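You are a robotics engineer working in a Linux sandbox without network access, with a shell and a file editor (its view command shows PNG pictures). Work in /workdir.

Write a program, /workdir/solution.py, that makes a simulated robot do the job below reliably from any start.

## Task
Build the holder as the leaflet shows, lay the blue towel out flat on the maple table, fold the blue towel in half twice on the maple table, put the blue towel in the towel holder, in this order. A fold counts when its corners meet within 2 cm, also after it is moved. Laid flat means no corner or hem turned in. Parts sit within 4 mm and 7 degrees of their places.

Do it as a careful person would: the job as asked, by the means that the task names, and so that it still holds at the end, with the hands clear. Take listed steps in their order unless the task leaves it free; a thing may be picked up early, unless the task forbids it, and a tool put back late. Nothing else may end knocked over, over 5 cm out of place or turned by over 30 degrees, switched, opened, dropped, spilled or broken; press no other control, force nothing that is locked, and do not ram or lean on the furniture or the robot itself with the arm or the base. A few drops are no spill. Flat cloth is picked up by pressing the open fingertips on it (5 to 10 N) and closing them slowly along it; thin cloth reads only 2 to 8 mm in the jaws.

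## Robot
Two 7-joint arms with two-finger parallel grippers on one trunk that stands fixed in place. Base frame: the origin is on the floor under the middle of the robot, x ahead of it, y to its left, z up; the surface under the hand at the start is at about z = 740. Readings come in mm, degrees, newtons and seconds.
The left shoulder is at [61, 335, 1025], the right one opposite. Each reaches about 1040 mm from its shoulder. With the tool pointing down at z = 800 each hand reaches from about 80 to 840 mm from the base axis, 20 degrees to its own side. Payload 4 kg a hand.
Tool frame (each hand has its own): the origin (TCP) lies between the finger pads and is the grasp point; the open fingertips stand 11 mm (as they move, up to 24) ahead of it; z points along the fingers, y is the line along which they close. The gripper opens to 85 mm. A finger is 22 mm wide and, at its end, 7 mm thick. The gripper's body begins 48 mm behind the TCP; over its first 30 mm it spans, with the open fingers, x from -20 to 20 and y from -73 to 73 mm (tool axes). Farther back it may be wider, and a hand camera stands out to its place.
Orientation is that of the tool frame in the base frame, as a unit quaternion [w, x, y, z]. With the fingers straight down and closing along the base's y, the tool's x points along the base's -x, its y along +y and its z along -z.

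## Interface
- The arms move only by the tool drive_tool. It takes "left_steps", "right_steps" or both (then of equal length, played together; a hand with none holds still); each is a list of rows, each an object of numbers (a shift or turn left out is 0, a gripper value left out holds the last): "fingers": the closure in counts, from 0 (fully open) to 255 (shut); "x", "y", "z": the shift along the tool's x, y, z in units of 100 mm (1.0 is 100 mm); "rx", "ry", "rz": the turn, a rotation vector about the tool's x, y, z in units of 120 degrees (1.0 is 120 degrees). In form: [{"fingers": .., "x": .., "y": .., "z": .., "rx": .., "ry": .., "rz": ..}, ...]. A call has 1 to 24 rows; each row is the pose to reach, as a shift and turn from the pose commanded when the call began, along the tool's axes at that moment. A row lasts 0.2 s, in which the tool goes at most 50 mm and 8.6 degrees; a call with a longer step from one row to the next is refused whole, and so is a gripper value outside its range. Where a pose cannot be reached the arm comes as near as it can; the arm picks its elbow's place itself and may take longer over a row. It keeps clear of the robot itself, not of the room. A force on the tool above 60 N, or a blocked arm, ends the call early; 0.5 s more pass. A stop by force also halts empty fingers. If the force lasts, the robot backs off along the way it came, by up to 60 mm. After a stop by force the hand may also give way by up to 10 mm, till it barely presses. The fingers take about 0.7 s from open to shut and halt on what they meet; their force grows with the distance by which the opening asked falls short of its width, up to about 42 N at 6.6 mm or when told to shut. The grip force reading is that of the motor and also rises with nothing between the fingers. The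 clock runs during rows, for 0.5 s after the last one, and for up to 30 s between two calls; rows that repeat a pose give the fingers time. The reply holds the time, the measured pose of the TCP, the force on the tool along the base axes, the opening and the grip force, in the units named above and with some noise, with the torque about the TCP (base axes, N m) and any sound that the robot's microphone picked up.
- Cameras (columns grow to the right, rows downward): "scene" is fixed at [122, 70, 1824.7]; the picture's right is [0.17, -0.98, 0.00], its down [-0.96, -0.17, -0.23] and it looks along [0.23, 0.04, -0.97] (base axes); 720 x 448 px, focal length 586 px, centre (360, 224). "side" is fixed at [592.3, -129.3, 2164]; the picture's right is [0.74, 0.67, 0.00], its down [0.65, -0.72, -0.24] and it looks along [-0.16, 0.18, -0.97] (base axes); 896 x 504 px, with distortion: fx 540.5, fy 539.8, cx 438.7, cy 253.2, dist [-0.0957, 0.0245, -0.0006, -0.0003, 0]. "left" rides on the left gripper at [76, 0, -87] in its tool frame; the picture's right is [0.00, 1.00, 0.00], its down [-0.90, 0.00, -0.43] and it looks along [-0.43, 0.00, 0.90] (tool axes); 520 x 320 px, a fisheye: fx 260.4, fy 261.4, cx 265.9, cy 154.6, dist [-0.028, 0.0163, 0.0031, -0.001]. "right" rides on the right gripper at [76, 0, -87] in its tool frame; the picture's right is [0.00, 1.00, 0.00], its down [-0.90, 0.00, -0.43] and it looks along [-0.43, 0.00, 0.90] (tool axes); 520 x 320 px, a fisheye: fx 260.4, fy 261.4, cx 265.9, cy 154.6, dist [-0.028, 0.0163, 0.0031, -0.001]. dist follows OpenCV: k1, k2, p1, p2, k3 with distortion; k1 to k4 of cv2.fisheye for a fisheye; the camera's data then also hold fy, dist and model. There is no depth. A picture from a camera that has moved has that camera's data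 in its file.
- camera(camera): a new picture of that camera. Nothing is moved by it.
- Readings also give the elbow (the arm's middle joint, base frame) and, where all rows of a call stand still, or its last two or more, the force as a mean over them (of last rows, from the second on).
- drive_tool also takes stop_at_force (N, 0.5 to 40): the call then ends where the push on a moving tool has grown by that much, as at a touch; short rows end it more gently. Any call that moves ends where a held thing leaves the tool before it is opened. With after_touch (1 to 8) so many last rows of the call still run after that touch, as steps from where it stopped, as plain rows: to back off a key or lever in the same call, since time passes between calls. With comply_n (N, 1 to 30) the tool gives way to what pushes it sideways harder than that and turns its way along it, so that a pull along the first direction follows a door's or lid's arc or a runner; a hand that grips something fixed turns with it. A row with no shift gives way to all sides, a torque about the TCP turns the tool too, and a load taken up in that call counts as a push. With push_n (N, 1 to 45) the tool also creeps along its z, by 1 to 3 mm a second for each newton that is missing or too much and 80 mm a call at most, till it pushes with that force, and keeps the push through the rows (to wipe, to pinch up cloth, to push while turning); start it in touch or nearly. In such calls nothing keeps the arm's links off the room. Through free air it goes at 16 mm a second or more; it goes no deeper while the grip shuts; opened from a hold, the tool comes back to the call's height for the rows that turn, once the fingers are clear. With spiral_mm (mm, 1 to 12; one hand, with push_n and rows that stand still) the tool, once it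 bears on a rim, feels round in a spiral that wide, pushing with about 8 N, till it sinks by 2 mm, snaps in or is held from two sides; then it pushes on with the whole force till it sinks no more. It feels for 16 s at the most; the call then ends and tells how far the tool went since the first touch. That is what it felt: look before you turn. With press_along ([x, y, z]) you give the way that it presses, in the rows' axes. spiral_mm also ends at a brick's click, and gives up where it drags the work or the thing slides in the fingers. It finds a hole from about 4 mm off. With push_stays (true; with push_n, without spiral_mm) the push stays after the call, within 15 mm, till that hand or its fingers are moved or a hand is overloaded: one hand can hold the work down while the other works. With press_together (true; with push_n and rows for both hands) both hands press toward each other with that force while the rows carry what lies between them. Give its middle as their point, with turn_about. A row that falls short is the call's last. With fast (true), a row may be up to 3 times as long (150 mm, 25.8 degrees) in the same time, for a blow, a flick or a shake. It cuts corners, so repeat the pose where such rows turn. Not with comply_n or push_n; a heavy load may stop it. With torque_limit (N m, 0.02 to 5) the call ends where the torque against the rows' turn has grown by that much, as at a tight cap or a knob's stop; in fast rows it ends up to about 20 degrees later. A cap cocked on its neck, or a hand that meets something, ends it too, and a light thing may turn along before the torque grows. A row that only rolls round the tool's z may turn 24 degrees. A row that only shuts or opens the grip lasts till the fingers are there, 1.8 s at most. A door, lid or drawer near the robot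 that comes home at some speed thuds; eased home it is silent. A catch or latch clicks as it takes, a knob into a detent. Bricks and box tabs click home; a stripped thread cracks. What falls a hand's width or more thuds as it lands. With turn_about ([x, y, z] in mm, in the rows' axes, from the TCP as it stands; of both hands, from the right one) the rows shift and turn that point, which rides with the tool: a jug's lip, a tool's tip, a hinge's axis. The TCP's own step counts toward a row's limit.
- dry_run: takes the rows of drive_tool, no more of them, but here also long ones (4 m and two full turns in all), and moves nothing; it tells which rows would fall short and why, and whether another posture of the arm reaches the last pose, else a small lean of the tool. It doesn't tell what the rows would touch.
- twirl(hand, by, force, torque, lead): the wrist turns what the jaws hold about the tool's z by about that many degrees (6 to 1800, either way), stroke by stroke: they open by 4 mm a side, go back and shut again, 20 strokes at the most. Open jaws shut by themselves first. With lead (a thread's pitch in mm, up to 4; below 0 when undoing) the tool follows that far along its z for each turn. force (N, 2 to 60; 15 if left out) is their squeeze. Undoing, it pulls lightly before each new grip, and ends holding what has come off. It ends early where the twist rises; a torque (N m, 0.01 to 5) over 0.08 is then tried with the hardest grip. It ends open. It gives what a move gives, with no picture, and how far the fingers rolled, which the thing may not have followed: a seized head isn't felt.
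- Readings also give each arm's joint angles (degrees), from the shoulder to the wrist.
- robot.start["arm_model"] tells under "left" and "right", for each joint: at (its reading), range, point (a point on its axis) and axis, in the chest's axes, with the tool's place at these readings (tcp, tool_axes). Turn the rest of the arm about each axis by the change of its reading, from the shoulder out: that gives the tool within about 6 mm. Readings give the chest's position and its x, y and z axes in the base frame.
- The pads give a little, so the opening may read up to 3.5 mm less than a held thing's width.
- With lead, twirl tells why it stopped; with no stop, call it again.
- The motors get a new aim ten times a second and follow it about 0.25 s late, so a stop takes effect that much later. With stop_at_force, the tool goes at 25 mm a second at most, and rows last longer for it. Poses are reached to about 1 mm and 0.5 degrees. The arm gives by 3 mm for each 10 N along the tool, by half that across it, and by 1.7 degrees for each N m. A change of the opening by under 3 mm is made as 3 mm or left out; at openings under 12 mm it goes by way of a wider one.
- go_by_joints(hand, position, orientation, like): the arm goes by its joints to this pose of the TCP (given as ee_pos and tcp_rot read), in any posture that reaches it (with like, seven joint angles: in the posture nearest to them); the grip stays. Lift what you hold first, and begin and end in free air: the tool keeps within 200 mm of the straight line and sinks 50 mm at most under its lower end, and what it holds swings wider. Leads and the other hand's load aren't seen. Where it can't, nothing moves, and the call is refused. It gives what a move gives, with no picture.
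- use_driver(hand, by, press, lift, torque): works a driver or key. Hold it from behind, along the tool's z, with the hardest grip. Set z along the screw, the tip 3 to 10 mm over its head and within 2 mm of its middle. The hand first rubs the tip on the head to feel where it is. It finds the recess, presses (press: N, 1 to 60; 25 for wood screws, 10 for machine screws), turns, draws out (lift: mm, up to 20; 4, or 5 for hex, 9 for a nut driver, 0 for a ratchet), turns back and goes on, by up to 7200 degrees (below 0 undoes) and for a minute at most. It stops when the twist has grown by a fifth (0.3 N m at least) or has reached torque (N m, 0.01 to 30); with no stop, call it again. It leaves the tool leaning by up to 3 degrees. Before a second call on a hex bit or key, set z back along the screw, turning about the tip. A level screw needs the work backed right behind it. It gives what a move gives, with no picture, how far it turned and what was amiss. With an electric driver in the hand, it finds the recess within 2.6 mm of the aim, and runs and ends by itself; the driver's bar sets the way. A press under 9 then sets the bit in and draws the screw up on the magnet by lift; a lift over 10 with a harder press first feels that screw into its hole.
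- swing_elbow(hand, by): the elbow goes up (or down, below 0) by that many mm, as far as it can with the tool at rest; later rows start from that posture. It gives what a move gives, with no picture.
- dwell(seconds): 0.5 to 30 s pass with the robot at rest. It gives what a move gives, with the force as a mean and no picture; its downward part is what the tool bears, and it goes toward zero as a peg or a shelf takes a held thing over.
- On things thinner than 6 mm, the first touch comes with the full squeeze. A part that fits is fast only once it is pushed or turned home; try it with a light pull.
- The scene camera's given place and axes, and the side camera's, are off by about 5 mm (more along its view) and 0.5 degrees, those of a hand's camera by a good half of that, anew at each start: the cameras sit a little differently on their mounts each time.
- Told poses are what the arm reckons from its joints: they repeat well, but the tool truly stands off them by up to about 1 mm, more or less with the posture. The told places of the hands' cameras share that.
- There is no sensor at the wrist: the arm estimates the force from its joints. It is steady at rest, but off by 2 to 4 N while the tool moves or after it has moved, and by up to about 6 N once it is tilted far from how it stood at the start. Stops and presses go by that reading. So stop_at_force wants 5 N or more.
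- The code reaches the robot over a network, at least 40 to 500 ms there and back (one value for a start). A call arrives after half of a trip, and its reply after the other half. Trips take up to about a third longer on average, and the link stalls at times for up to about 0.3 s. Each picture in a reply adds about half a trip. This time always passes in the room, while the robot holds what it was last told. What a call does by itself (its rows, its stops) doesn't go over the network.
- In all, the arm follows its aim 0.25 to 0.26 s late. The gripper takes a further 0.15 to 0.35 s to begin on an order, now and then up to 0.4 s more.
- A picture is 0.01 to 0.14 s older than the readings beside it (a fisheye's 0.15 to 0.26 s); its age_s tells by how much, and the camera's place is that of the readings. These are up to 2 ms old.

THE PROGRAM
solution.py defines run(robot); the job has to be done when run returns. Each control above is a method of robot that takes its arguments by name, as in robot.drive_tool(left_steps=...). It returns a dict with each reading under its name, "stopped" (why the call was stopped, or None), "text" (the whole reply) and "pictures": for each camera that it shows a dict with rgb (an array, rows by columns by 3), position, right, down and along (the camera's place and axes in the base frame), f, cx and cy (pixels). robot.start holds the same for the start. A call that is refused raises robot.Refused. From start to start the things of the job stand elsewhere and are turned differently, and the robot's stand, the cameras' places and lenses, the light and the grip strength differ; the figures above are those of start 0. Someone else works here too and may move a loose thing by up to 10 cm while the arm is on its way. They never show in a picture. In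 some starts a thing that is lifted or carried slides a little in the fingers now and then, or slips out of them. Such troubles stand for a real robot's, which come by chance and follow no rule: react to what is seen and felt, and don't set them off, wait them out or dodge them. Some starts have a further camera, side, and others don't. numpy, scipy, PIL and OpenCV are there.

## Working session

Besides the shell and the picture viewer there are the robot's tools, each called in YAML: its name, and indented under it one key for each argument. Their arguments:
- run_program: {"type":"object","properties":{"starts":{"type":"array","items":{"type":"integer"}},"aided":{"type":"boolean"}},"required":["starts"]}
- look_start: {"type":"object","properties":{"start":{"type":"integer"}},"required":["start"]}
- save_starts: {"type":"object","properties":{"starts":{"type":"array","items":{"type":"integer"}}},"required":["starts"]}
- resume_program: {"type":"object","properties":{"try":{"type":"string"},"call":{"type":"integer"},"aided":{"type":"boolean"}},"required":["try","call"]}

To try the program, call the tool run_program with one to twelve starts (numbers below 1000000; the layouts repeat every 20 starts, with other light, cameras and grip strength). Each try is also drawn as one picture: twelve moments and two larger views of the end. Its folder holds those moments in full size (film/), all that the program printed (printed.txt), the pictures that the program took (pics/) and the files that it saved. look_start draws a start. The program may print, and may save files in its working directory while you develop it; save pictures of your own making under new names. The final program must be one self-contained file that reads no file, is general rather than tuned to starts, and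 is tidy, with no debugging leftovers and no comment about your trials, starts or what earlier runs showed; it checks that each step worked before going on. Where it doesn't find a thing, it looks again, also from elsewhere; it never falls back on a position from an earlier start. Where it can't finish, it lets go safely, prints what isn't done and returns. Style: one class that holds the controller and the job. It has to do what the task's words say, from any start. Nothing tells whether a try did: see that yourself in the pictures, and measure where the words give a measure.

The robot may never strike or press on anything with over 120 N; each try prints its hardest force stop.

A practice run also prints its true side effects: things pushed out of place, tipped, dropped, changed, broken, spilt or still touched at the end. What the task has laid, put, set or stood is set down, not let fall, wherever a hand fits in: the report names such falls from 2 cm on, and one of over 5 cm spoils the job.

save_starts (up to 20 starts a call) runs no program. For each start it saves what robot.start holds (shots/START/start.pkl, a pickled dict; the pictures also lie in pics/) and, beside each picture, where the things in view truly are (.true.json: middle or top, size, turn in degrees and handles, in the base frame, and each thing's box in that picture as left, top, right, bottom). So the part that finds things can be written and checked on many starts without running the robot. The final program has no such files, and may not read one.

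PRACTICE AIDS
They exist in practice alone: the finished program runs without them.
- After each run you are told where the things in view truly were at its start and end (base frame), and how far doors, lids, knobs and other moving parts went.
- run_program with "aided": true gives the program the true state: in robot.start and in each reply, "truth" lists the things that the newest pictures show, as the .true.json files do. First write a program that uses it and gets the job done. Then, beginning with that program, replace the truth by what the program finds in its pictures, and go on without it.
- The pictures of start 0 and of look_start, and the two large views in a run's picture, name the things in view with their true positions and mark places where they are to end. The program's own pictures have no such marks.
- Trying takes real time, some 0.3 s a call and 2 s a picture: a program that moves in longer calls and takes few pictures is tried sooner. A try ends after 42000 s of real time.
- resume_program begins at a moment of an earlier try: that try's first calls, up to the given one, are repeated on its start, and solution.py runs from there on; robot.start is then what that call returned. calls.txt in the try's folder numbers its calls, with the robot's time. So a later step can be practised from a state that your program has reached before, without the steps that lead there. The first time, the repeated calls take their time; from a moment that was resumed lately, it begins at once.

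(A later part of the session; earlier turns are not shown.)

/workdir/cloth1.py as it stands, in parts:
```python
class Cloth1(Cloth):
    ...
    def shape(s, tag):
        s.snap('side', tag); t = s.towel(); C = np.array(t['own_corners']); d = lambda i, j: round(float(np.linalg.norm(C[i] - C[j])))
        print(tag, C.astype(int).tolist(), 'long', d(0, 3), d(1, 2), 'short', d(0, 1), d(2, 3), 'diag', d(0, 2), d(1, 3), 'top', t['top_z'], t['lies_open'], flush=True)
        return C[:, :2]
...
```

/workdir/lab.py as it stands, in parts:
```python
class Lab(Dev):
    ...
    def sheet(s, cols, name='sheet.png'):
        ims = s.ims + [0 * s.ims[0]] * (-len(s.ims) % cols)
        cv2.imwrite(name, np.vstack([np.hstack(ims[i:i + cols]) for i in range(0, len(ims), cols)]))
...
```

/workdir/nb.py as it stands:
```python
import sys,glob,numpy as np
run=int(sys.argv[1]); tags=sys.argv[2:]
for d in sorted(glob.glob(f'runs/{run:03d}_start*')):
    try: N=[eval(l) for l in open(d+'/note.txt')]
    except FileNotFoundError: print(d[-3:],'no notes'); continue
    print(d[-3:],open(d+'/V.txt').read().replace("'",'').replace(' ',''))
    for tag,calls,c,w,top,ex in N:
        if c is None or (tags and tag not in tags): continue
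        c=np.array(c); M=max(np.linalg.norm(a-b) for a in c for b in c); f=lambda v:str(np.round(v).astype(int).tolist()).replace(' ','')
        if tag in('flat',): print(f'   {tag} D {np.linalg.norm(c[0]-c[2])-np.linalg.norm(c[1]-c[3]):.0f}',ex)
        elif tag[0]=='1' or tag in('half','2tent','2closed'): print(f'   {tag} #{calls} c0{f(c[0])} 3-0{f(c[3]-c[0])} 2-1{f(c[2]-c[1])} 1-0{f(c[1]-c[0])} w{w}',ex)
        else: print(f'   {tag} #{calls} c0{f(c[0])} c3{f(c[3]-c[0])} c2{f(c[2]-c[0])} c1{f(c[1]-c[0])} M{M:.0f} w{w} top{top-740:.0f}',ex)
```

run_program:
  starts: [220,221,222,223,224,225,226,227,228,229,230,231]
  aided: true

```text
start 220: the program crashed; ended at 531 s after 271 calls; force stops 0; side effects: none; picture: runs/073_start220/film.png
truly, at the start (base frame, mm): towel holder middle [388.0, -211.0, 749.0], turned -78.0 degrees; side slat middle [363.0, 501.0, 782.0], turned -94.0 degrees; side slat middle [360.0, 461.0, 782.0], turned -94.0 degrees; cross slat middle [357.0, 422.0, 786.0], turned -94.0 degrees; blue towel middle [382.0, 136.0, 761.0], its own corners [[458.0, 46.0, 741.0], [402.0, 133.0, 741.0], [352.0, 297.0, 741.0], [470.0, 141.0, 741.0]], 27% lying open; maple table top [585.0, 120.0, 740.0], turned -90.0 degrees; towel holder top [370.0, -214.0, 759.0], turned -78.0 degrees; slat board middle [360.0, 461.0, 754.0], turned -94.0 degrees; towel holder leaflet middle [696.0, 138.0, 873.0], turned -88.0 degrees
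truly, at the end (base frame, mm): towel holder middle [389.0, -211.0, 749.0], turned -78.0 degrees; side slat middle [410.0, -306.0, 777.0], turned -78.0 degrees; side slat middle [367.0, -115.0, 777.0], turned -78.0 degrees; cross slat middle [496.0, -188.0, 793.0], turned 13.0 degrees; blue towel middle [349.0, -196.0, 762.0], its own corners [[240.0, -149.0, 762.0], [250.0, -150.0, 762.0], [250.0, -153.0, 760.0], [241.0, -164.0, 764.0]], 27% lying open; maple table top [585.0, 120.0, 740.0], turned -90.0 degrees; towel holder top [371.0, -214.0, 759.0], turned -78.0 degrees
Traceback (most recent call last):
  File "solution.py", line 1520, in run
    if k == 0: raise SystemError
               ^^^^^^^^^^^^^^^^^
SystemError

start 221: the program ran to its end; ended at 505 s after 265 calls; force stops 0; side effects: none; picture: runs/073_start221/film.png
truly, at the start (base frame, mm): towel holder middle [401.0, -213.0, 749.0], turned -107.0 degrees; side slat middle [402.0, 501.0, 782.0], turned -97.0 degrees; side slat middle [397.0, 461.0, 782.0], turned -97.0 degrees; cross slat middle [392.0, 422.0, 786.0], turned -97.0 degrees; blue towel middle [382.0, 136.0, 761.0], its own corners [[458.0, 46.0, 741.0], [402.0, 133.0, 741.0], [352.0, 297.0, 741.0], [470.0, 141.0, 741.0]], 27% lying open; maple table top [585.0, 120.0, 740.0], turned -90.0 degrees; towel holder top [384.0, -208.0, 759.0], turned -107.0 degrees; slat board middle [397.0, 461.0, 754.0], turned -97.0 degrees; towel holder leaflet middle [716.0, 138.0, 873.0], turned -93.0 degrees
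truly, at the end (base frame, mm): towel holder middle [403.0, -214.0, 749.0], turned -107.0 degrees; side slat middle [374.0, -308.0, 777.0], turned -108.0 degrees; side slat middle [432.0, -120.0, 777.0], turned -108.0 degrees; cross slat middle [508.0, -248.0, 793.0], turned -17.0 degrees; blue towel middle [409.0, -187.0, 770.0], its own corners [[477.0, -141.0, 822.0], [447.0, -103.0, 806.0], [320.0, -100.0, 760.0], [314.0, -109.0, 762.0]], 28% lying open; maple table top [585.0, 120.0, 740.0], turned -90.0 degrees; towel holder top [386.0, -208.0, 759.0], turned -107.0 degrees

start 222: the program ran to its end; ended at 560 s after 269 calls; force stops 0; side effects: none; picture: runs/073_start222/film.png
truly, at the start (base frame, mm): towel holder middle [371.0, -204.0, 749.0], turned -99.0 degrees; side slat middle [383.0, 508.0, 782.0], turned -76.0 degrees; side slat middle [392.0, 469.0, 782.0], turned -76.0 degrees; cross slat middle [402.0, 430.0, 786.0], turned -76.0 degrees; blue towel middle [382.0, 136.0, 761.0], its own corners [[458.0, 46.0, 741.0], [402.0, 133.0, 741.0], [352.0, 297.0, 741.0], [470.0, 141.0, 741.0]], 27% lying open; maple table top [585.0, 120.0, 740.0], turned -90.0 degrees; towel holder top [353.0, -201.0, 759.0], turned -99.0 degrees; slat board middle [392.0, 469.0, 754.0], turned -76.0 degrees; towel holder leaflet middle [717.0, 127.0, 873.0], turned -93.0 degrees
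truly, at the end (base frame, mm): towel holder middle [372.0, -202.0, 749.0], turned -100.0 degrees; side slat middle [355.0, -299.0, 777.0], turned -100.0 degrees; side slat middle [388.0, -105.0, 777.0], turned -100.0 degrees; cross slat middle [480.0, -221.0, 793.0], turned 170.0 degrees; blue towel middle [380.0, -171.0, 771.0], its own corners [[400.0, -135.0, 834.0], [385.0, -82.0, 832.0], [265.0, -108.0, 760.0], [282.0, -108.0, 762.0]], 29% lying open; maple table top [585.0, 120.0, 740.0], turned -90.0 degrees; towel holder top [354.0, -199.0, 759.0], turned -100.0 degrees

start 223: the program ran to its end; ended at 658 s after 358 calls; force stops 0; side effects: none; picture: runs/073_start223/film.png
truly, at the start (base frame, mm): towel holder middle [382.0, -221.0, 749.0], turned -105.0 degrees; side slat middle [395.0, 502.0, 782.0], turned -90.0 degrees; side slat middle [395.0, 462.0, 782.0], turned -90.0 degrees; cross slat middle [396.0, 422.0, 786.0], turned -90.0 degrees; blue towel middle [382.0, 136.0, 761.0], its own corners [[458.0, 46.0, 741.0], [402.0, 133.0, 741.0], [352.0, 297.0, 741.0], [470.0, 141.0, 741.0]], 27% lying open; maple table top [585.0, 120.0, 740.0], turned -90.0 degrees; towel holder top [364.0, -216.0, 759.0], turned -105.0 degrees; slat board middle [395.0, 462.0, 754.0], turned -90.0 degrees; towel holder leaflet middle [701.0, 96.0, 873.0], turned -98.0 degrees
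truly, at the end (base frame, mm): towel holder middle [386.0, -221.0, 749.0], turned -105.0 degrees; side slat middle [361.0, -316.0, 777.0], turned -105.0 degrees; side slat middle [411.0, -126.0, 777.0], turned -105.0 degrees; cross slat middle [492.0, -250.0, 793.0], turned -15.0 degrees; blue towel middle [359.0, -192.0, 763.0], its own corners [[289.0, -100.0, 763.0], [290.0, -103.0, 760.0], [283.0, -109.0, 760.0], [272.0, -137.0, 763.0]], 27% lying open; maple table top [585.0, 120.0, 740.0], turned -90.0 degrees; towel holder top [368.0, -217.0, 759.0], turned -105.0 degrees

start 224: the program ran to its end; ended at 458 s after 282 calls; force stops 0; side effects: none; picture: runs/073_start224/film.png
truly, at the start (base frame, mm): towel holder middle [399.0, -226.0, 749.0], turned -64.0 degrees; side slat middle [366.0, 507.0, 782.0], turned -88.0 degrees; side slat middle [367.0, 467.0, 782.0], turned -88.0 degrees; cross slat middle [369.0, 427.0, 786.0], turned -88.0 degrees; blue towel middle [382.0, 136.0, 761.0], its own corners [[458.0, 46.0, 741.0], [402.0, 133.0, 741.0], [352.0, 297.0, 741.0], [470.0, 141.0, 741.0]], 27% lying open; maple table top [585.0, 120.0, 740.0], turned -90.0 degrees; towel holder top [383.0, -234.0, 759.0], turned -64.0 degrees; slat board middle [367.0, 467.0, 754.0], turned -88.0 degrees; towel holder leaflet middle [693.0, 120.0, 873.0], turned -90.0 degrees
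truly, at the end (base frame, mm): towel holder middle [396.0, -222.0, 749.0], turned -63.0 degrees; side slat middle [440.0, -309.0, 777.0], turned -63.0 degrees; side slat middle [351.0, -134.0, 777.0], turned -63.0 degrees; cross slat middle [478.0, -180.0, 817.0], turned -154.0 degrees; blue towel middle [382.0, 136.0, 761.0], its own corners [[458.0, 46.0, 741.0], [402.0, 133.0, 741.0], [352.0, 297.0, 741.0], [470.0, 141.0, 741.0]], 27% lying open; maple table top [585.0, 120.0, 740.0], turned -90.0 degrees; towel holder top [380.0, -230.0, 759.0], turned -63.0 degrees; slat board middle [367.0, 470.0, 754.0], turned -89.0 degrees; towel holder leaflet middle [693.0, 120.0, 873.0], turned -90.0 degrees
FAILED RuntimeError('slow assembly')

start 225: the program ran to its end; ended at 547 s after 266 calls; force stops 0; side effects: none; picture: runs/073_start225/film.png
truly, at the start (base frame, mm): towel holder middle [375.0, -223.0, 749.0], turned -77.0 degrees; side slat middle [370.0, 501.0, 782.0], turned -94.0 degrees; side slat middle [367.0, 461.0, 782.0], turned -94.0 degrees; cross slat middle [365.0, 421.0, 786.0], turned -94.0 degrees; blue towel middle [382.0, 136.0, 761.0], its own corners [[458.0, 46.0, 741.0], [402.0, 133.0, 741.0], [352.0, 297.0, 741.0], [470.0, 141.0, 741.0]], 27% lying open; maple table top [585.0, 120.0, 740.0], turned -90.0 degrees; towel holder top [358.0, -227.0, 759.0], turned -77.0 degrees; slat board middle [367.0, 461.0, 754.0], turned -94.0 degrees; towel holder leaflet middle [703.0, 141.0, 873.0], turned -93.0 degrees
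truly, at the end (base frame, mm): towel holder middle [377.0, -223.0, 749.0], turned -77.0 degrees; side slat middle [399.0, -318.0, 777.0], turned -77.0 degrees; side slat middle [354.0, -127.0, 777.0], turned -77.0 degrees; cross slat middle [484.0, -199.0, 793.0], turned -167.0 degrees; blue towel middle [372.0, -194.0, 774.0], its own corners [[399.0, -78.0, 782.0], [323.0, -103.0, 796.0], [242.0, -171.0, 760.0], [257.0, -179.0, 762.0]], 33% lying open; maple table top [585.0, 120.0, 740.0], turned -90.0 degrees; towel holder top [359.0, -227.0, 759.0], turned -77.0 degrees

start 226: the program ran to its end; ended at 546 s after 268 calls; force stops 0; side effects: none; picture: runs/073_start226/film.png
truly, at the start (base frame, mm): towel holder middle [388.0, -199.0, 749.0], turned -70.0 degrees; side slat middle [391.0, 501.0, 782.0], turned -91.0 degrees; side slat middle [390.0, 461.0, 782.0], turned -91.0 degrees; cross slat middle [390.0, 421.0, 786.0], turned -91.0 degrees; blue towel middle [382.0, 136.0, 761.0], its own corners [[458.0, 46.0, 741.0], [402.0, 133.0, 741.0], [352.0, 297.0, 741.0], [470.0, 141.0, 741.0]], 27% lying open; maple table top [585.0, 120.0, 740.0], turned -90.0 degrees; towel holder top [371.0, -205.0, 759.0], turned -70.0 degrees; slat board middle [390.0, 461.0, 754.0], turned -91.0 degrees; towel holder leaflet middle [695.0, 98.0, 873.0], turned -93.0 degrees; filter base middle [879.0, 543.0, 772.0], turned -99.0 degrees
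truly, at the end (base frame, mm): towel holder middle [389.0, -199.0, 749.0], turned -70.0 degrees; side slat middle [423.0, -290.0, 777.0], turned -70.0 degrees; side slat middle [356.0, -107.0, 777.0], turned -70.0 degrees; cross slat middle [492.0, -161.0, 793.0], turned 20.0 degrees; blue towel middle [359.0, -191.0, 766.0], its own corners [[254.0, -155.0, 767.0], [255.0, -159.0, 764.0], [255.0, -150.0, 771.0], [252.0, -169.0, 764.0]], 25% lying open; maple table top [585.0, 120.0, 740.0], turned -90.0 degrees; towel holder top [372.0, -205.0, 759.0], turned -70.0 degrees; towel holder leaflet middle [695.0, 98.0, 873.0], turned -93.0 degrees

start 227: the program ran to its end; ended at 504 s after 265 calls; force stops 0; side effects: none; picture: runs/073_start227/film.png
truly, at the start (base frame, mm): towel holder middle [353.0, -201.0, 749.0], turned -89.0 degrees; side slat middle [380.0, 505.0, 782.0], turned -90.0 degrees; side slat middle [380.0, 465.0, 782.0], turned -90.0 degrees; cross slat middle [380.0, 425.0, 786.0], turned -90.0 degrees; blue towel middle [382.0, 136.0, 761.0], its own corners [[458.0, 46.0, 741.0], [402.0, 133.0, 741.0], [352.0, 297.0, 741.0], [470.0, 141.0, 741.0]], 27% lying open; maple table top [585.0, 120.0, 740.0], turned -90.0 degrees; towel holder top [335.0, -201.0, 759.0], turned -89.0 degrees; slat board middle [380.0, 465.0, 754.0], turned -90.0 degrees; towel holder leaflet middle [684.0, 145.0, 873.0], turned -81.0 degrees
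truly, at the end (base frame, mm): towel holder middle [355.0, -200.0, 749.0], turned -89.0 degrees; side slat middle [356.0, -298.0, 777.0], turned -89.0 degrees; side slat middle [353.0, -102.0, 777.0], turned -89.0 degrees; cross slat middle [464.0, -199.0, 793.0], turned -179.0 degrees; blue towel middle [355.0, -189.0, 768.0], its own corners [[400.0, -119.0, 807.0], [348.0, -125.0, 801.0], [239.0, -135.0, 760.0], [249.0, -129.0, 760.0]], 29% lying open; maple table top [585.0, 120.0, 740.0], turned -90.0 degrees; towel holder top [337.0, -201.0, 759.0], turned -89.0 degrees

start 228: the program ran to its end; ended at 629 s after 284 calls; force stops 0; side effects: none; picture: runs/073_start228/film.png
truly, at the start (base frame, mm): towel holder middle [383.0, -256.0, 749.0], turned -101.0 degrees; side slat middle [380.0, 455.0, 782.0], turned -90.0 degrees; side slat middle [380.0, 415.0, 782.0], turned -90.0 degrees; cross slat middle [380.0, 375.0, 786.0], turned -90.0 degrees; blue towel middle [382.0, 86.0, 761.0], its own corners [[458.0, -4.0, 741.0], [402.0, 83.0, 741.0], [352.0, 247.0, 741.0], [470.0, 91.0, 741.0]], 27% lying open; maple table top [585.0, 70.0, 740.0], turned -90.0 degrees; towel holder top [366.0, -253.0, 759.0], turned -101.0 degrees; slat board middle [380.0, 415.0, 754.0], turned -90.0 degrees; towel holder leaflet middle [722.0, 42.0, 873.0], turned -93.0 degrees
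truly, at the end (base frame, mm): towel holder middle [385.0, -258.0, 749.0], turned -101.0 degrees; side slat middle [366.0, -354.0, 777.0], turned -101.0 degrees; side slat middle [404.0, -161.0, 777.0], turned -101.0 degrees; cross slat middle [493.0, -279.0, 793.0], turned -11.0 degrees; blue towel middle [362.0, -235.0, 764.0], its own corners [[290.0, -150.0, 764.0], [287.0, -154.0, 762.0], [284.0, -144.0, 760.0], [282.0, -164.0, 766.0]], 26% lying open; maple table top [585.0, 70.0, 740.0], turned -90.0 degrees; towel holder top [367.0, -254.0, 759.0], turned -101.0 degrees

start 229: the program ran to its end; ended at 514 s after 258 calls; force stops 0; side effects: none; picture: runs/073_start229/film.png
truly, at the start (base frame, mm): towel holder middle [401.0, -207.0, 749.0], turned -84.0 degrees; side slat middle [371.0, 500.0, 782.0], turned -91.0 degrees; side slat middle [371.0, 460.0, 782.0], turned -91.0 degrees; cross slat middle [370.0, 420.0, 786.0], turned -91.0 degrees; blue towel middle [382.0, 136.0, 761.0], its own corners [[458.0, 46.0, 741.0], [402.0, 133.0, 741.0], [352.0, 297.0, 741.0], [470.0, 141.0, 741.0]], 27% lying open; maple table top [585.0, 120.0, 740.0], turned -90.0 degrees; towel holder top [383.0, -209.0, 759.0], turned -84.0 degrees; slat board middle [371.0, 460.0, 754.0], turned -91.0 degrees; filter base middle [888.0, 535.0, 772.0], turned -97.0 degrees; towel holder leaflet middle [711.0, 125.0, 873.0], turned -85.0 degrees
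truly, at the end (base frame, mm): towel holder middle [402.0, -206.0, 749.0], turned -83.0 degrees; side slat middle [414.0, -303.0, 777.0], turned -84.0 degrees; side slat middle [391.0, -108.0, 777.0], turned -83.0 degrees; cross slat middle [512.0, -193.0, 793.0], turned -173.0 degrees; blue towel middle [371.0, 233.0, 749.0], its own corners [[286.0, 41.0, 764.0], [512.0, 138.0, 757.0], [508.0, 321.0, 749.0], [402.0, 186.0, 750.0]], 56% lying open; maple table top [585.0, 120.0, 740.0], turned -90.0 degrees; towel holder top [384.0, -208.0, 759.0], turned -83.0 degrees; slat board middle [404.0, 95.0, 754.0], turned -86.0 degrees; towel holder leaflet middle [711.0, 125.0, 873.0], turned -85.0 degrees
FAILED RuntimeError('not flat')

start 230: the program ran to its end; ended at 582 s after 274 calls; force stops 0; side effects: none; picture: runs/073_start230/film.png
truly, at the start (base frame, mm): towel holder middle [401.0, -218.0, 749.0], turned -89.0 degrees; side slat middle [363.0, 509.0, 782.0], turned -81.0 degrees; side slat middle [369.0, 470.0, 782.0], turned -81.0 degrees; cross slat middle [375.0, 430.0, 786.0], turned -81.0 degrees; blue towel middle [382.0, 136.0, 761.0], its own corners [[458.0, 46.0, 741.0], [402.0, 133.0, 741.0], [352.0, 297.0, 741.0], [470.0, 141.0, 741.0]], 27% lying open; maple table top [585.0, 120.0, 740.0], turned -90.0 degrees; towel holder top [383.0, -219.0, 759.0], turned -89.0 degrees; slat board middle [369.0, 470.0, 754.0], turned -81.0 degrees; towel holder leaflet middle [690.0, 129.0, 873.0], turned -98.0 degrees
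truly, at the end (base frame, mm): towel holder middle [402.0, -220.0, 749.0], turned -90.0 degrees; side slat middle [403.0, -318.0, 777.0], turned -90.0 degrees; side slat middle [402.0, -122.0, 777.0], turned -90.0 degrees; cross slat middle [513.0, -220.0, 793.0], turned -180.0 degrees; blue towel middle [363.0, -198.0, 764.0], its own corners [[280.0, -129.0, 764.0], [265.0, -134.0, 762.0], [260.0, -132.0, 760.0], [276.0, -149.0, 766.0]], 26% lying open; maple table top [585.0, 120.0, 740.0], turned -90.0 degrees; towel holder top [384.0, -220.0, 759.0], turned -90.0 degrees

start 231: the program ran to its end; ended at 483 s after 270 calls; force stops 0; side effects: none; picture: runs/073_start231/film.png
truly, at the start (base frame, mm): towel holder middle [361.0, -219.0, 749.0], turned -86.0 degrees; side slat middle [405.0, 509.0, 782.0], turned -90.0 degrees; side slat middle [405.0, 469.0, 782.0], turned -90.0 degrees; cross slat middle [405.0, 429.0, 786.0], turned -90.0 degrees; blue towel middle [382.0, 136.0, 761.0], its own corners [[458.0, 46.0, 741.0], [402.0, 133.0, 741.0], [352.0, 297.0, 741.0], [470.0, 141.0, 741.0]], 27% lying open; maple table top [585.0, 120.0, 740.0], turned -90.0 degrees; towel holder top [343.0, -220.0, 759.0], turned -86.0 degrees; slat board middle [405.0, 469.0, 754.0], turned -90.0 degrees; towel holder leaflet middle [697.0, 118.0, 873.0], turned -98.0 degrees
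truly, at the end (base frame, mm): towel holder middle [362.0, -219.0, 749.0], turned -86.0 degrees; side slat middle [368.0, -316.0, 777.0], turned -86.0 degrees; side slat middle [355.0, -121.0, 777.0], turned -86.0 degrees; cross slat middle [472.0, -212.0, 793.0], turned -176.0 degrees; blue towel middle [357.0, -206.0, 769.0], its own corners [[383.0, -108.0, 824.0], [364.0, -126.0, 803.0], [238.0, -170.0, 760.0], [248.0, -152.0, 760.0]], 29% lying open; maple table top [585.0, 120.0, 740.0], turned -90.0 degrees; towel holder top [344.0, -220.0, 759.0], turned -86.0 degrees
```

```bash
cd /workdir; python nb.py 73 half 2closed packet 3hung stowed | sed -e 's/ #[0-9]*//' -e 's/\.0//g' -e 's/w\[8[0-9.]*, 8[0-9.]*\]//'
```

```text
220 {pinch:(56,56,14),inset:15,bite:44}
   half c0[540,204,741] 3-0[-5,2,1] 2-1[-5,3,5] 1-0[-274,-5,1]  (6, [276, 196, 282, 196])
   2closed c0[521,209,741] 3-0[-5,1,1] 2-1[0,6,5] 1-0[-238,-9,1] w[4.9, 4.9] 
   packet c0[496,203,742] c3[-5,0,2] c2[-21,0,-1] c1[-4,-10,-1] M21  top22 (3, [140, 193, 142, 197])
   3hung c0[403,208,827] c3[2,5,20] c2[-23,-4,3] c1[-14,-6,4] M32 w[5.2, 4.5] top226 
   stowed c0[240,-149,762] c3[1,-15,2] c2[10,-4,-2] c1[10,-1,0] M17 w[24.1, 85] top40 (6, [148, 197, 138, 210])
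221 {pinch:(52,52,0),inset:15,bite:44}
   half c0[540,209,741] 3-0[-2,4,1] 2-1[-2,2,6] 1-0[-274,-2,3]  (5, [277, 199, 280, 197])
   2closed c0[521,213,741] 3-0[-2,1,1] 2-1[-2,2,4] 1-0[-238,-6,3] w[4.8, 3.8] 
   packet c0[488,213,743] c3[2,-1,2] c2[-15,-4,-2] c1[-5,-7,-2] M18  top18 (3, [139, 199, 141, 199])
   3hung c0[398,80,778] c3[2,119,66] c2[-26,123,53] c1[-25,23,-7] M136 w[12.2, 4.5] top229 
   stowed c0[477,-141,822] c3[-163,32,-60] c2[-157,41,-62] c1[-30,38,-16] M177 w[24.3, 85.1] top82 (65, [192, 147, 203, 209])
222 {pinch:(52,64,0),inset:15,bite:44}
   half c0[543,202,741] 3-0[-5,7,1] 2-1[-6,5,5] 1-0[-276,3,0]  (6, [275, 196, 283, 197])
   2closed c0[536,189,741] 3-0[-16,10,2] 2-1[-1,5,6] 1-0[-252,12,0] w[3.2, 3.8] 
   packet c0[524,108,745] c3[-39,81,-2] c2[-40,82,-4] c1[-71,27,-4] M91  top48 (59, [140, 185, 199, 201])
   3hung c0[378,78,757] c3[40,98,95] c2[13,129,73] c1[-18,35,13] M149 w[9, 4.8] top229 
   stowed c0[400,-135,834] c3[-118,27,-72] c2[-135,27,-74] c1[-15,53,-2] M156 w[23.7, 85.1] top94 (69, [198, 141, 215, 221])
223 {pinch:(56,56,14),inset:36,bite:44}
   half c0[541,193,741] 3-0[-2,6,0] 2-1[-2,6,6] 1-0[-274,0,1]  (6, [280, 197, 282, 197])
   2closed c0[522,196,741] 3-0[-3,3,0] 2-1[-3,6,5] 1-0[-237,-2,1] w[4.3, 5.1] 
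   packet c0[494,190,742] c3[-2,3,1] c2[-19,9,-1] c1[-4,-5,-1] M21  top27 (7, [140, 200, 139, 199])
   3hung c0[403,189,830] c3[33,-9,57] c2[-14,11,4] c1[-8,7,4] M74 w[5.9, 3.9] top231 
   stowed c0[289,-100,763] c3[-17,-37,0] c2[-6,-9,-3] c1[1,-3,-3] M41 w[23.8, 84.6] top48 (17, [195, 139, 200, 150])
224 no notes
225 {pinch:(52,64,0),inset:36,bite:44}
   half c0[542,190,741] 3-0[-5,5,1] 2-1[-7,7,6] 1-0[-274,-3,0]  (7, [275, 196, 283, 195])
   2closed c0[534,171,741] 3-0[-15,12,1] 2-1[3,12,6] 1-0[-243,12,0] w[2.8, 4.3] 
   packet c0[525,68,743] c3[-52,97,3] c2[-51,114,-2] c1[-73,58,-2] M125  top46 (67, [152, 201, 211, 194])
   3hung c0[403,15,762] c3[7,147,86] c2[-23,155,47] c1[-66,47,-4] M170 w[2.4, 3.2] top238 
   stowed c0[399,-78,782] c3[-142,-101,-20] c2[-157,-93,-22] c1[-76,-25,14] M184 w[24.4, 85.3] top81 (34, [182, 196, 198, 207])
226 {pinch:(56,56,14),inset:15,bite:54}
   half c0[542,226,741] 3-0[-6,5,0] 2-1[-4,4,3] 1-0[-276,-1,1]  (5, [276, 198, 281, 197])
   2closed c0[522,230,741] 3-0[-7,2,1] 2-1[-2,3,2] 1-0[-238,-2,1] w[5.5, 3.7] 
   packet c0[491,229,741] c3[-5,-1,3] c2[-20,0,0] c1[-5,-8,0] M20  top19 (3, [138, 196, 140, 198])
   3hung c0[427,220,836] c3[5,5,25] c2[-29,-3,-19] c1[-22,0,0] M56 w[3.9, 6] top228 
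   stowed c0[254,-155,767] c3[-2,-14,-3] c2[1,5,4] c1[1,-4,-3] M20 w[23.9, 84.9] top55 (6, [151, 193, 130, 203])
227 {pinch:(52,52,0),inset:15,bite:54}
   half c0[546,186,741] 3-0[-6,6,1] 2-1[-7,6,8] 1-0[-275,0,0]  (8, [274, 194, 285, 199])
   2closed c0[542,183,741] 3-0[-20,8,0] 2-1[1,8,7] 1-0[-258,2,0] w[2.4, 4] 
   packet c0[542,97,741] c3[-56,89,2] c2[-68,96,0] c1[-96,16,0] M118  top36 (70, [146, 206, 209, 203])
   3hung c0[433,59,794] c3[-18,116,58] c2[-34,130,57] c1[-20,36,-6] M146 w[8.4, 6.4] top230 
   stowed c0[400,-119,807] c3[-151,-10,-47] c2[-161,-16,-47] c1[-52,-6,-6] M168 w[24, 85.2] top67 (40, [192, 163, 204, 179])
228 {pinch:(52,64,0),inset:15,bite:54}
   half c0[544,153,741] 3-0[-8,4,2] 2-1[-1,3,9] 1-0[-275,-1,6]  (5, [276, 196, 281, 199])
   2closed c0[525,146,741] 3-0[-8,1,2] 2-1[-1,1,7] 1-0[-237,2,7] w[5.9, 3.6] 
   packet c0[496,144,743] c3[-6,0,3] c2[-16,5,-2] c1[-8,3,-2] M17  top16 (6, [137, 202, 141, 192])
   3hung c0[427,142,832] c3[-2,2,21] c2[-35,5,-12] c1[-23,4,2] M47 w[5.9, 4.3] top232 
   stowed c0[290,-150,764] c3[-8,-14,2] c2[-6,6,-4] c1[-3,-4,-2] M21 w[24.1, 85.1] top45 (13, [187, 147, 222, 156])
229 no notes
230 {pinch:(52,52,0),inset:36,bite:54}
   half c0[539,170,741] 3-0[-3,1,1] 2-1[-3,5,7] 1-0[-274,-2,2]  (3, [281, 197, 279, 197])
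   2closed c0[522,161,741] 3-0[-4,-2,2] 2-1[-2,4,7] 1-0[-241,6,2] w[6.7, 4] 
   packet c0[491,158,743] c3[-2,-2,2] c2[-14,14,-2] c1[-5,5,-2] M20  top20 (11, [142, 207, 138, 196])
   3hung c0[413,161,826] c3[-1,-4,28] c2[-20,18,-3] c1[-16,14,2] M42 w[4, 9.6] top229 
   stowed c0[280,-129,764] c3[-4,-20,2] c2[-20,-3,-4] c1[-15,-5,-2] M24 w[24, 84.8] top45 (14, [145, 195, 143, 204])
231 {pinch:(52,64,0),inset:36,bite:54}
   half c0[542,175,741] 3-0[-7,5,1] 2-1[-4,4,8] 1-0[-275,-1,1]  (3, [274, 196, 282, 198])
   2closed c0[537,168,741] 3-0[-19,5,1] 2-1[-1,5,8] 1-0[-246,5,1] w[2.8, 7.1] 
   packet c0[552,90,741] c3[-62,71,0] c2[-87,77,0] c1[-69,30,0] M116  top26 (45, [156, 178, 213, 209])
   3hung c0[450,33,775] c3[-39,123,78] c2[-44,140,94] c1[-37,25,31] M174 w[8, 4.1] top229 
   stowed c0[383,-108,824] c3[-135,-44,-64] c2[-145,-62,-64] c1[-19,-18,-21] M170 w[23.7, 85.3] top85 (76, [192, 173, 197, 219])
```

```bash
cd /workdir; python nb.py 73 3touch 3closed 3low | grep -A3 -E "^(220|221|226|228)" | sed -e 's/ #[0-9]*//' -e 's/\.0//g' | cut -c1-110; python - <<'E'
import cv2,numpy as np
rows=[]
for s in (220,221,226,227):
    im=cv2.imread(f'runs/073_start{s}/sheet.png'); w=im.shape[1]//12
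    rows.append(np.hstack([cv2.resize(im[:,i*w+20:(i+1)*w-20],None,fx=0.7,fy=0.7,interpolation=cv2.INTER_AREA) for i in (0,1,4,5,6,7,8,10)]))
cv2.imwrite('v/a.png',np.vstack(rows))
E
grep -vE "^(closed|pinched|  see)" runs/073_start229/say.txt | cut -c1-130 | head -40
```

```text
220 {pinch:(56,56,14),inset:15,bite:44}
   3touch c0[496,203,742] c3[-5,0,2] c2[-21,0,-1] c1[-4,-10,-1] M21 w[53.2, 52.5] top22 
   3closed c0[511,198,742] c3[-13,2,3] c2[-21,1,-1] c1[-4,-10,-1] M21 w[6.3, 4.9] top29 
   3low c0[241,-149,762] c3[1,-16,2] c2[9,-4,-2] c1[9,-1,0] M17 w[4.9, 4.9] top45 
221 {pinch:(52,52,0),inset:15,bite:44}
   3touch c0[488,213,743] c3[1,-1,2] c2[-15,-4,-2] c1[-5,-7,-2] M17 w[53.1, 51.8] top19 
   3closed c0[491,215,743] c3[-1,-2,2] c2[-15,-3,-2] c1[-5,-6,-2] M15 w[12.5, 6.4] top27 
   3low c0[479,-126,823] c3[-164,18,-61] c2[-159,27,-63] c1[-35,23,-32] M176 w[12.5, 3.8] top88 
--
226 {pinch:(56,56,14),inset:15,bite:54}
   3touch c0[491,229,741] c3[-5,-1,3] c2[-20,0,0] c1[-5,-8,0] M20 w[62.8, 62.3] top19 
   3closed c0[492,233,742] c3[-6,-2,2] c2[-21,0,-1] c1[-5,-8,-1] M21 w[3.9, 6] top36 
   3low c0[252,-159,766] c3[-2,-17,-3] c2[0,8,5] c1[1,-2,-2] M26 w[3.9, 4.8] top57 
--
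228 {pinch:(52,64,0),inset:15,bite:54}
   3touch c0[496,144,743] c3[-6,0,3] c2[-16,5,-2] c1[-8,3,-2] M17 w[62.7, 62] top16 
   3closed c0[507,136,744] c3[-16,5,2] c2[-16,7,-3] c1[-8,3,-3] M18 w[7.3, 5] top40 
   3low c0[290,-150,765] c3[-10,-16,1] c2[-6,6,-5] c1[-3,-4,-3] M23 w[5, 5.3] top62 
base [ 401.4 -207.4] 6.55 #40 t75(174)  l: [430.4 -68.  866.6] F[1.1, -2.6, 2.6] w10.1
rim 11.1 #55 t106(231) stopped r: [ 416.9 -287.7  782.1] F[-1.3, -1.4, 1.5] w10.1
swept 12.0 #58 t113(249)  r: [ 413.3 -304.6  770.1] F[-2.1, -0.8, 6.3] w10.1
SLIPPED #78 t149(333) stopped l: [422.6 -18.7 867.3] F[0.7, -0.2, 3.1] w0.0 r: [ 339.7 -558.3  960.8] F[-0.4, 0.3, 0.3] w23.9
base [ 402.1 -207.2] 6.40 #104 t205(470)  l: [399.2 -70.4 867.3] F[1.8, -1.3, 1.4] w10.1
rim 12.3 #106 t210(481) stopped l: [ 367.9 -128.9  783.3] F[-0.8, -1.2, 3.8] w10.1
swept 12.1 #109 t217(519)  l: [ 360.3 -113.2  771.2] F[-2.1, -0.1, 10.6] w10.1
base [ 402.8 -206.9] 6.06 #130 t265(625)  r: [430.6 -69.2 874.2] F[-2.3, -1.7, -0.6] w10.1
rim 48.3 #132 t270(637) stopped r: [ 494.4 -189.7  839.3] F[-2.5, -1.3, 1.4] w10.1
swept 24.1 #135 t278(662) stopped r: [ 510.9 -187.8  815.2] F[-0.2, -1.1, 1.8] w10.1
hop 0 33.7 #137 t282(677) stopped r: [ 513.1 -198.3  805.6] F[-0.3, -3.9, 0.8] w10.1
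hop 1.3 33.3 #139 t284(688) stopped r: [ 512.9 -195.6  806. ] F[-1.3, -2.9, 1.1] w10.1
hop -1.3 48.7 #141 t287(700)  r: [ 512.6 -194.7  790.6] F[-1.8, 1.6, 7.7] w10.1
BUILT #143 t290(707) 
SEE p33 stray 28 sides [143. 158. 183. 154.] mid [402. -27.] | open 0.2 top 791 L 62 33 S 104 83 D 137 53 [[509,-3,1],[406,14,1],[
390.0 [ 350. -108.] 0.40 a33 i123 [506.  -6.] 0.51 a-144 i126 #148 t297(722) 
gap 250 #171 t353(1210) stopped l: [ 400.8  296.6 1023.4] F[1.0, -4.5, 4.5] w2.0 r: [ 399.3   42.4 1023. ] F[-1.8, 2.5, 0.8] w1.6
SEE p35 stray 23 sides [284. 279. 280. 215.] mid [374. 203.] | open 0.55 top 772 L 186 173 S 253 163 D 348 127 [[280,37,25],[511,1
270.0 [492. 314.] 1.00 a-138 i132 [266.  32.] 0.40 a51 i141 #184 t381(1422) 
SEE p37 stray 23 sides [276. 280. 284. 220.] mid [374. 203.] | open 0.55 top 773 L 185 174 S 247 161 D 345 125 [[285,36,26],[510,1
270.0 [492. 312.] 0.96 a-138 i132 [266.  32.] 0.40 a51 i141 #204 t416(1661) 
SEE p39 stray 54 sides [262. 342. 293. 223.] mid [377. 205.] | open 0.56 top 773 L 187 177 S 245 161 D 348 122 [[289,39,26],[512,1
270.0 [498. 320.] 1.00 a-138 i132 [264.  38.] 0.40 a50 i140 #224 t450(1893) 
SEE p41 stray 64 sides [256. 356. 281. 227.] mid [380. 201.] | open 0.54 top 773 L 186 180 S 245 170 D 355 121 [[289,37,24],[512,1
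270.0 [438. 388.] 0.83 a-138 i-48 [266.  30.] 0.40 a64 i-26 #244 t485(2087) 
```

View /workdir/v/a.png

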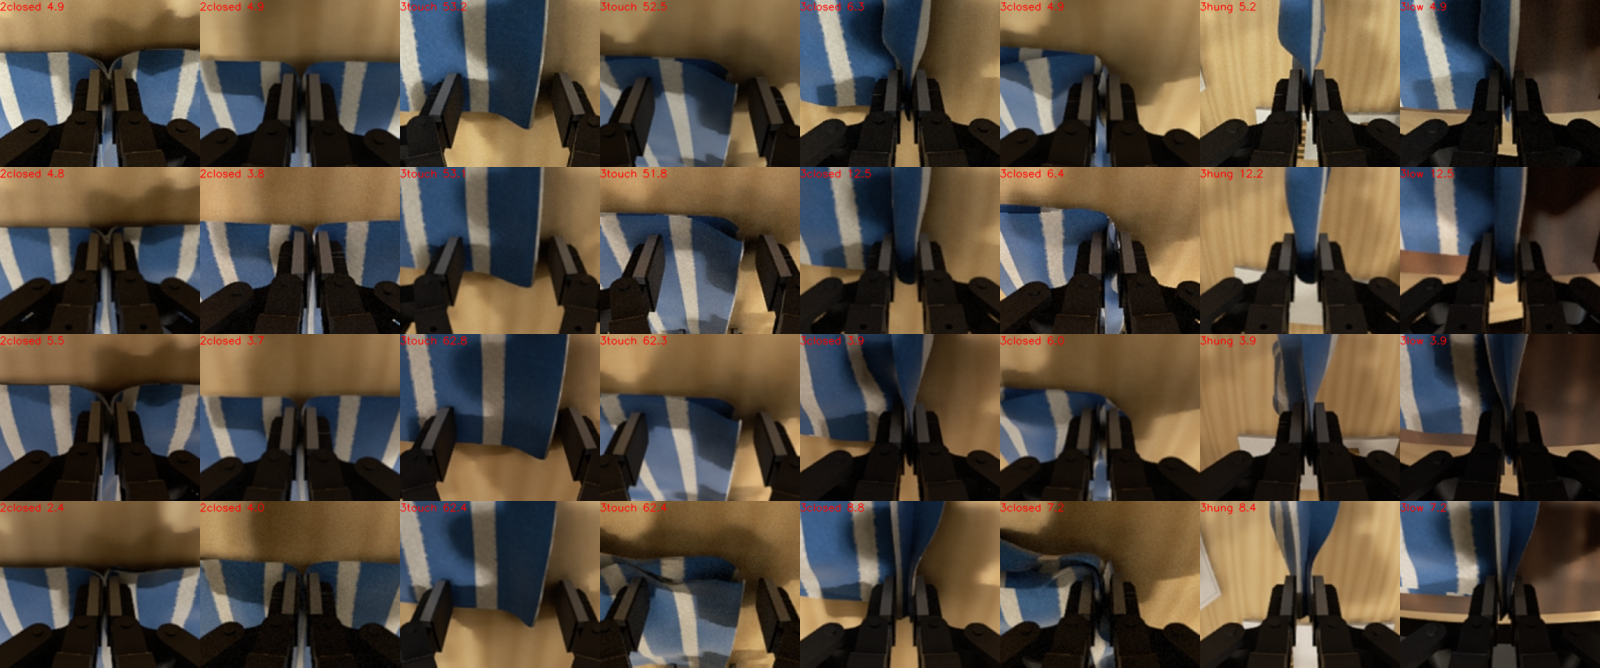

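```bash
cd /workdir; ls; wc -l src/*; cat mkl.sh mk.sh; cat e56.py
```

```text
base.py
c1.py
cloth0.py
cloth1.py
e1.py
e10.py
e11.py
e12.py
e13.py
e14.py
e15.py
e16.py
e17.py
e18.py
e19.py
e2.py
e20.py
e21.py
e22.py
e23.py
e24.py
e25.py
e26.py
e27.py
e28.py
e29.py
e3.py
e30.py
e31.py
e32.py
e33.py
e34.py
e35.py
e36.py
e37.py
e38.py
e39.py
e4.py
e40.py
e41.py
e42.py
e43.py
e44.py
e45.py
e46.py
e47.py
e48.py
e49.py
e5.py
e50.py
e51.py
e52.py
e53.py
e54.py
e55.py
e56.py
e6.py
e7.py
e8.py
e9.py
f2.py
jl.py
lab.py
lg.py
lib0.py
m1.py
m2.py
mk.sh
mkl.sh
mock.py
mont.py
motion.py
nb.py
old
pics
runs
shots
solution.py
src
st.py
start0
sv.sh
t1.py
t10.py
t11.py
t12.py
t13.py
t14.py
t15.py
t16.py
t17.py
t18.py
t19.py
t2.py
t20.py
t21.py
t22.py
t23.py
t3.py
t4.py
t5.py
t6.py
t7.py
t8.py
t9.py
tc.py
tk.py
ts.sh
tv.py
tw.py
tz.py
v
vt.py
  326 src/a_head.py
  220 src/b_move.py
  146 src/c_see.py
  293 src/d_build.py
  251 src/e_towel.py
   56 src/y_dev.py
 1292 total
#!/bin/bash
# mkl.sh eN.py run start : lab build with that try's camera mounts
cd /workdir; rm -rf /tmp/variants; mkdir -p /tmp/variants; (cat src/[a-x]_*.py src/y_dev.py lab.py; echo "MOUNT = $(cat runs/$(printf %03d $2)_start$3/mount.txt)"; cat $1) > solution.py; python -c "import solution"
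#!/bin/bash
cd /workdir; cat src/[a-x]_*.py src/y_dev.py $1 > solution.py; python -c "import solution"
def run(robot):
    J = Batch(Spy(robot)); k = J.layout() % 12; J.snaps = {'2': ('closed', 'hung'), '3': ('touch', 'closed', 'hung', 'low')}; J.assemble = True
    V = dict(pinch=((56, 56, 14), (52, 52, 0), (52, 64, 0))[k % 3], inset=(15, 36)[k // 3 % 2], bite=(44, 54)[k // 6])
    open('V.txt', 'w').write(repr(V))
    try:
        t = J.seen('flat', J.flatten())
        J.stage = '1'
        J.fold(t, np.array([0, -1]), np.array([400, J.lane[0] + 95]), (PINCH, PINCH), 3, (13.5, 13.5), 0, 0)
        t = J.seen('half', J.see_towel())
        J.stage = '2'; J.GAP = V['pinch'][2]
        J.fold(t, np.array([-1, 0]), np.array([365, t.middle[1]]), V['pinch'][:2], 0, (16, V['inset']), 6, 40)
        t = J.seen('packet', J.see_towel())
        J.stage = '3'; J.GAP = 0
        J.stow(t, V['bite']); J.seen('stowed', J.see_stowed())
    except (RuntimeError, InterruptedError, robot.Refused) as e: print('FAILED', repr(e))
    finally:
        if J.ims: J.sheet(12)
    if k == 0: raise SystemError
```

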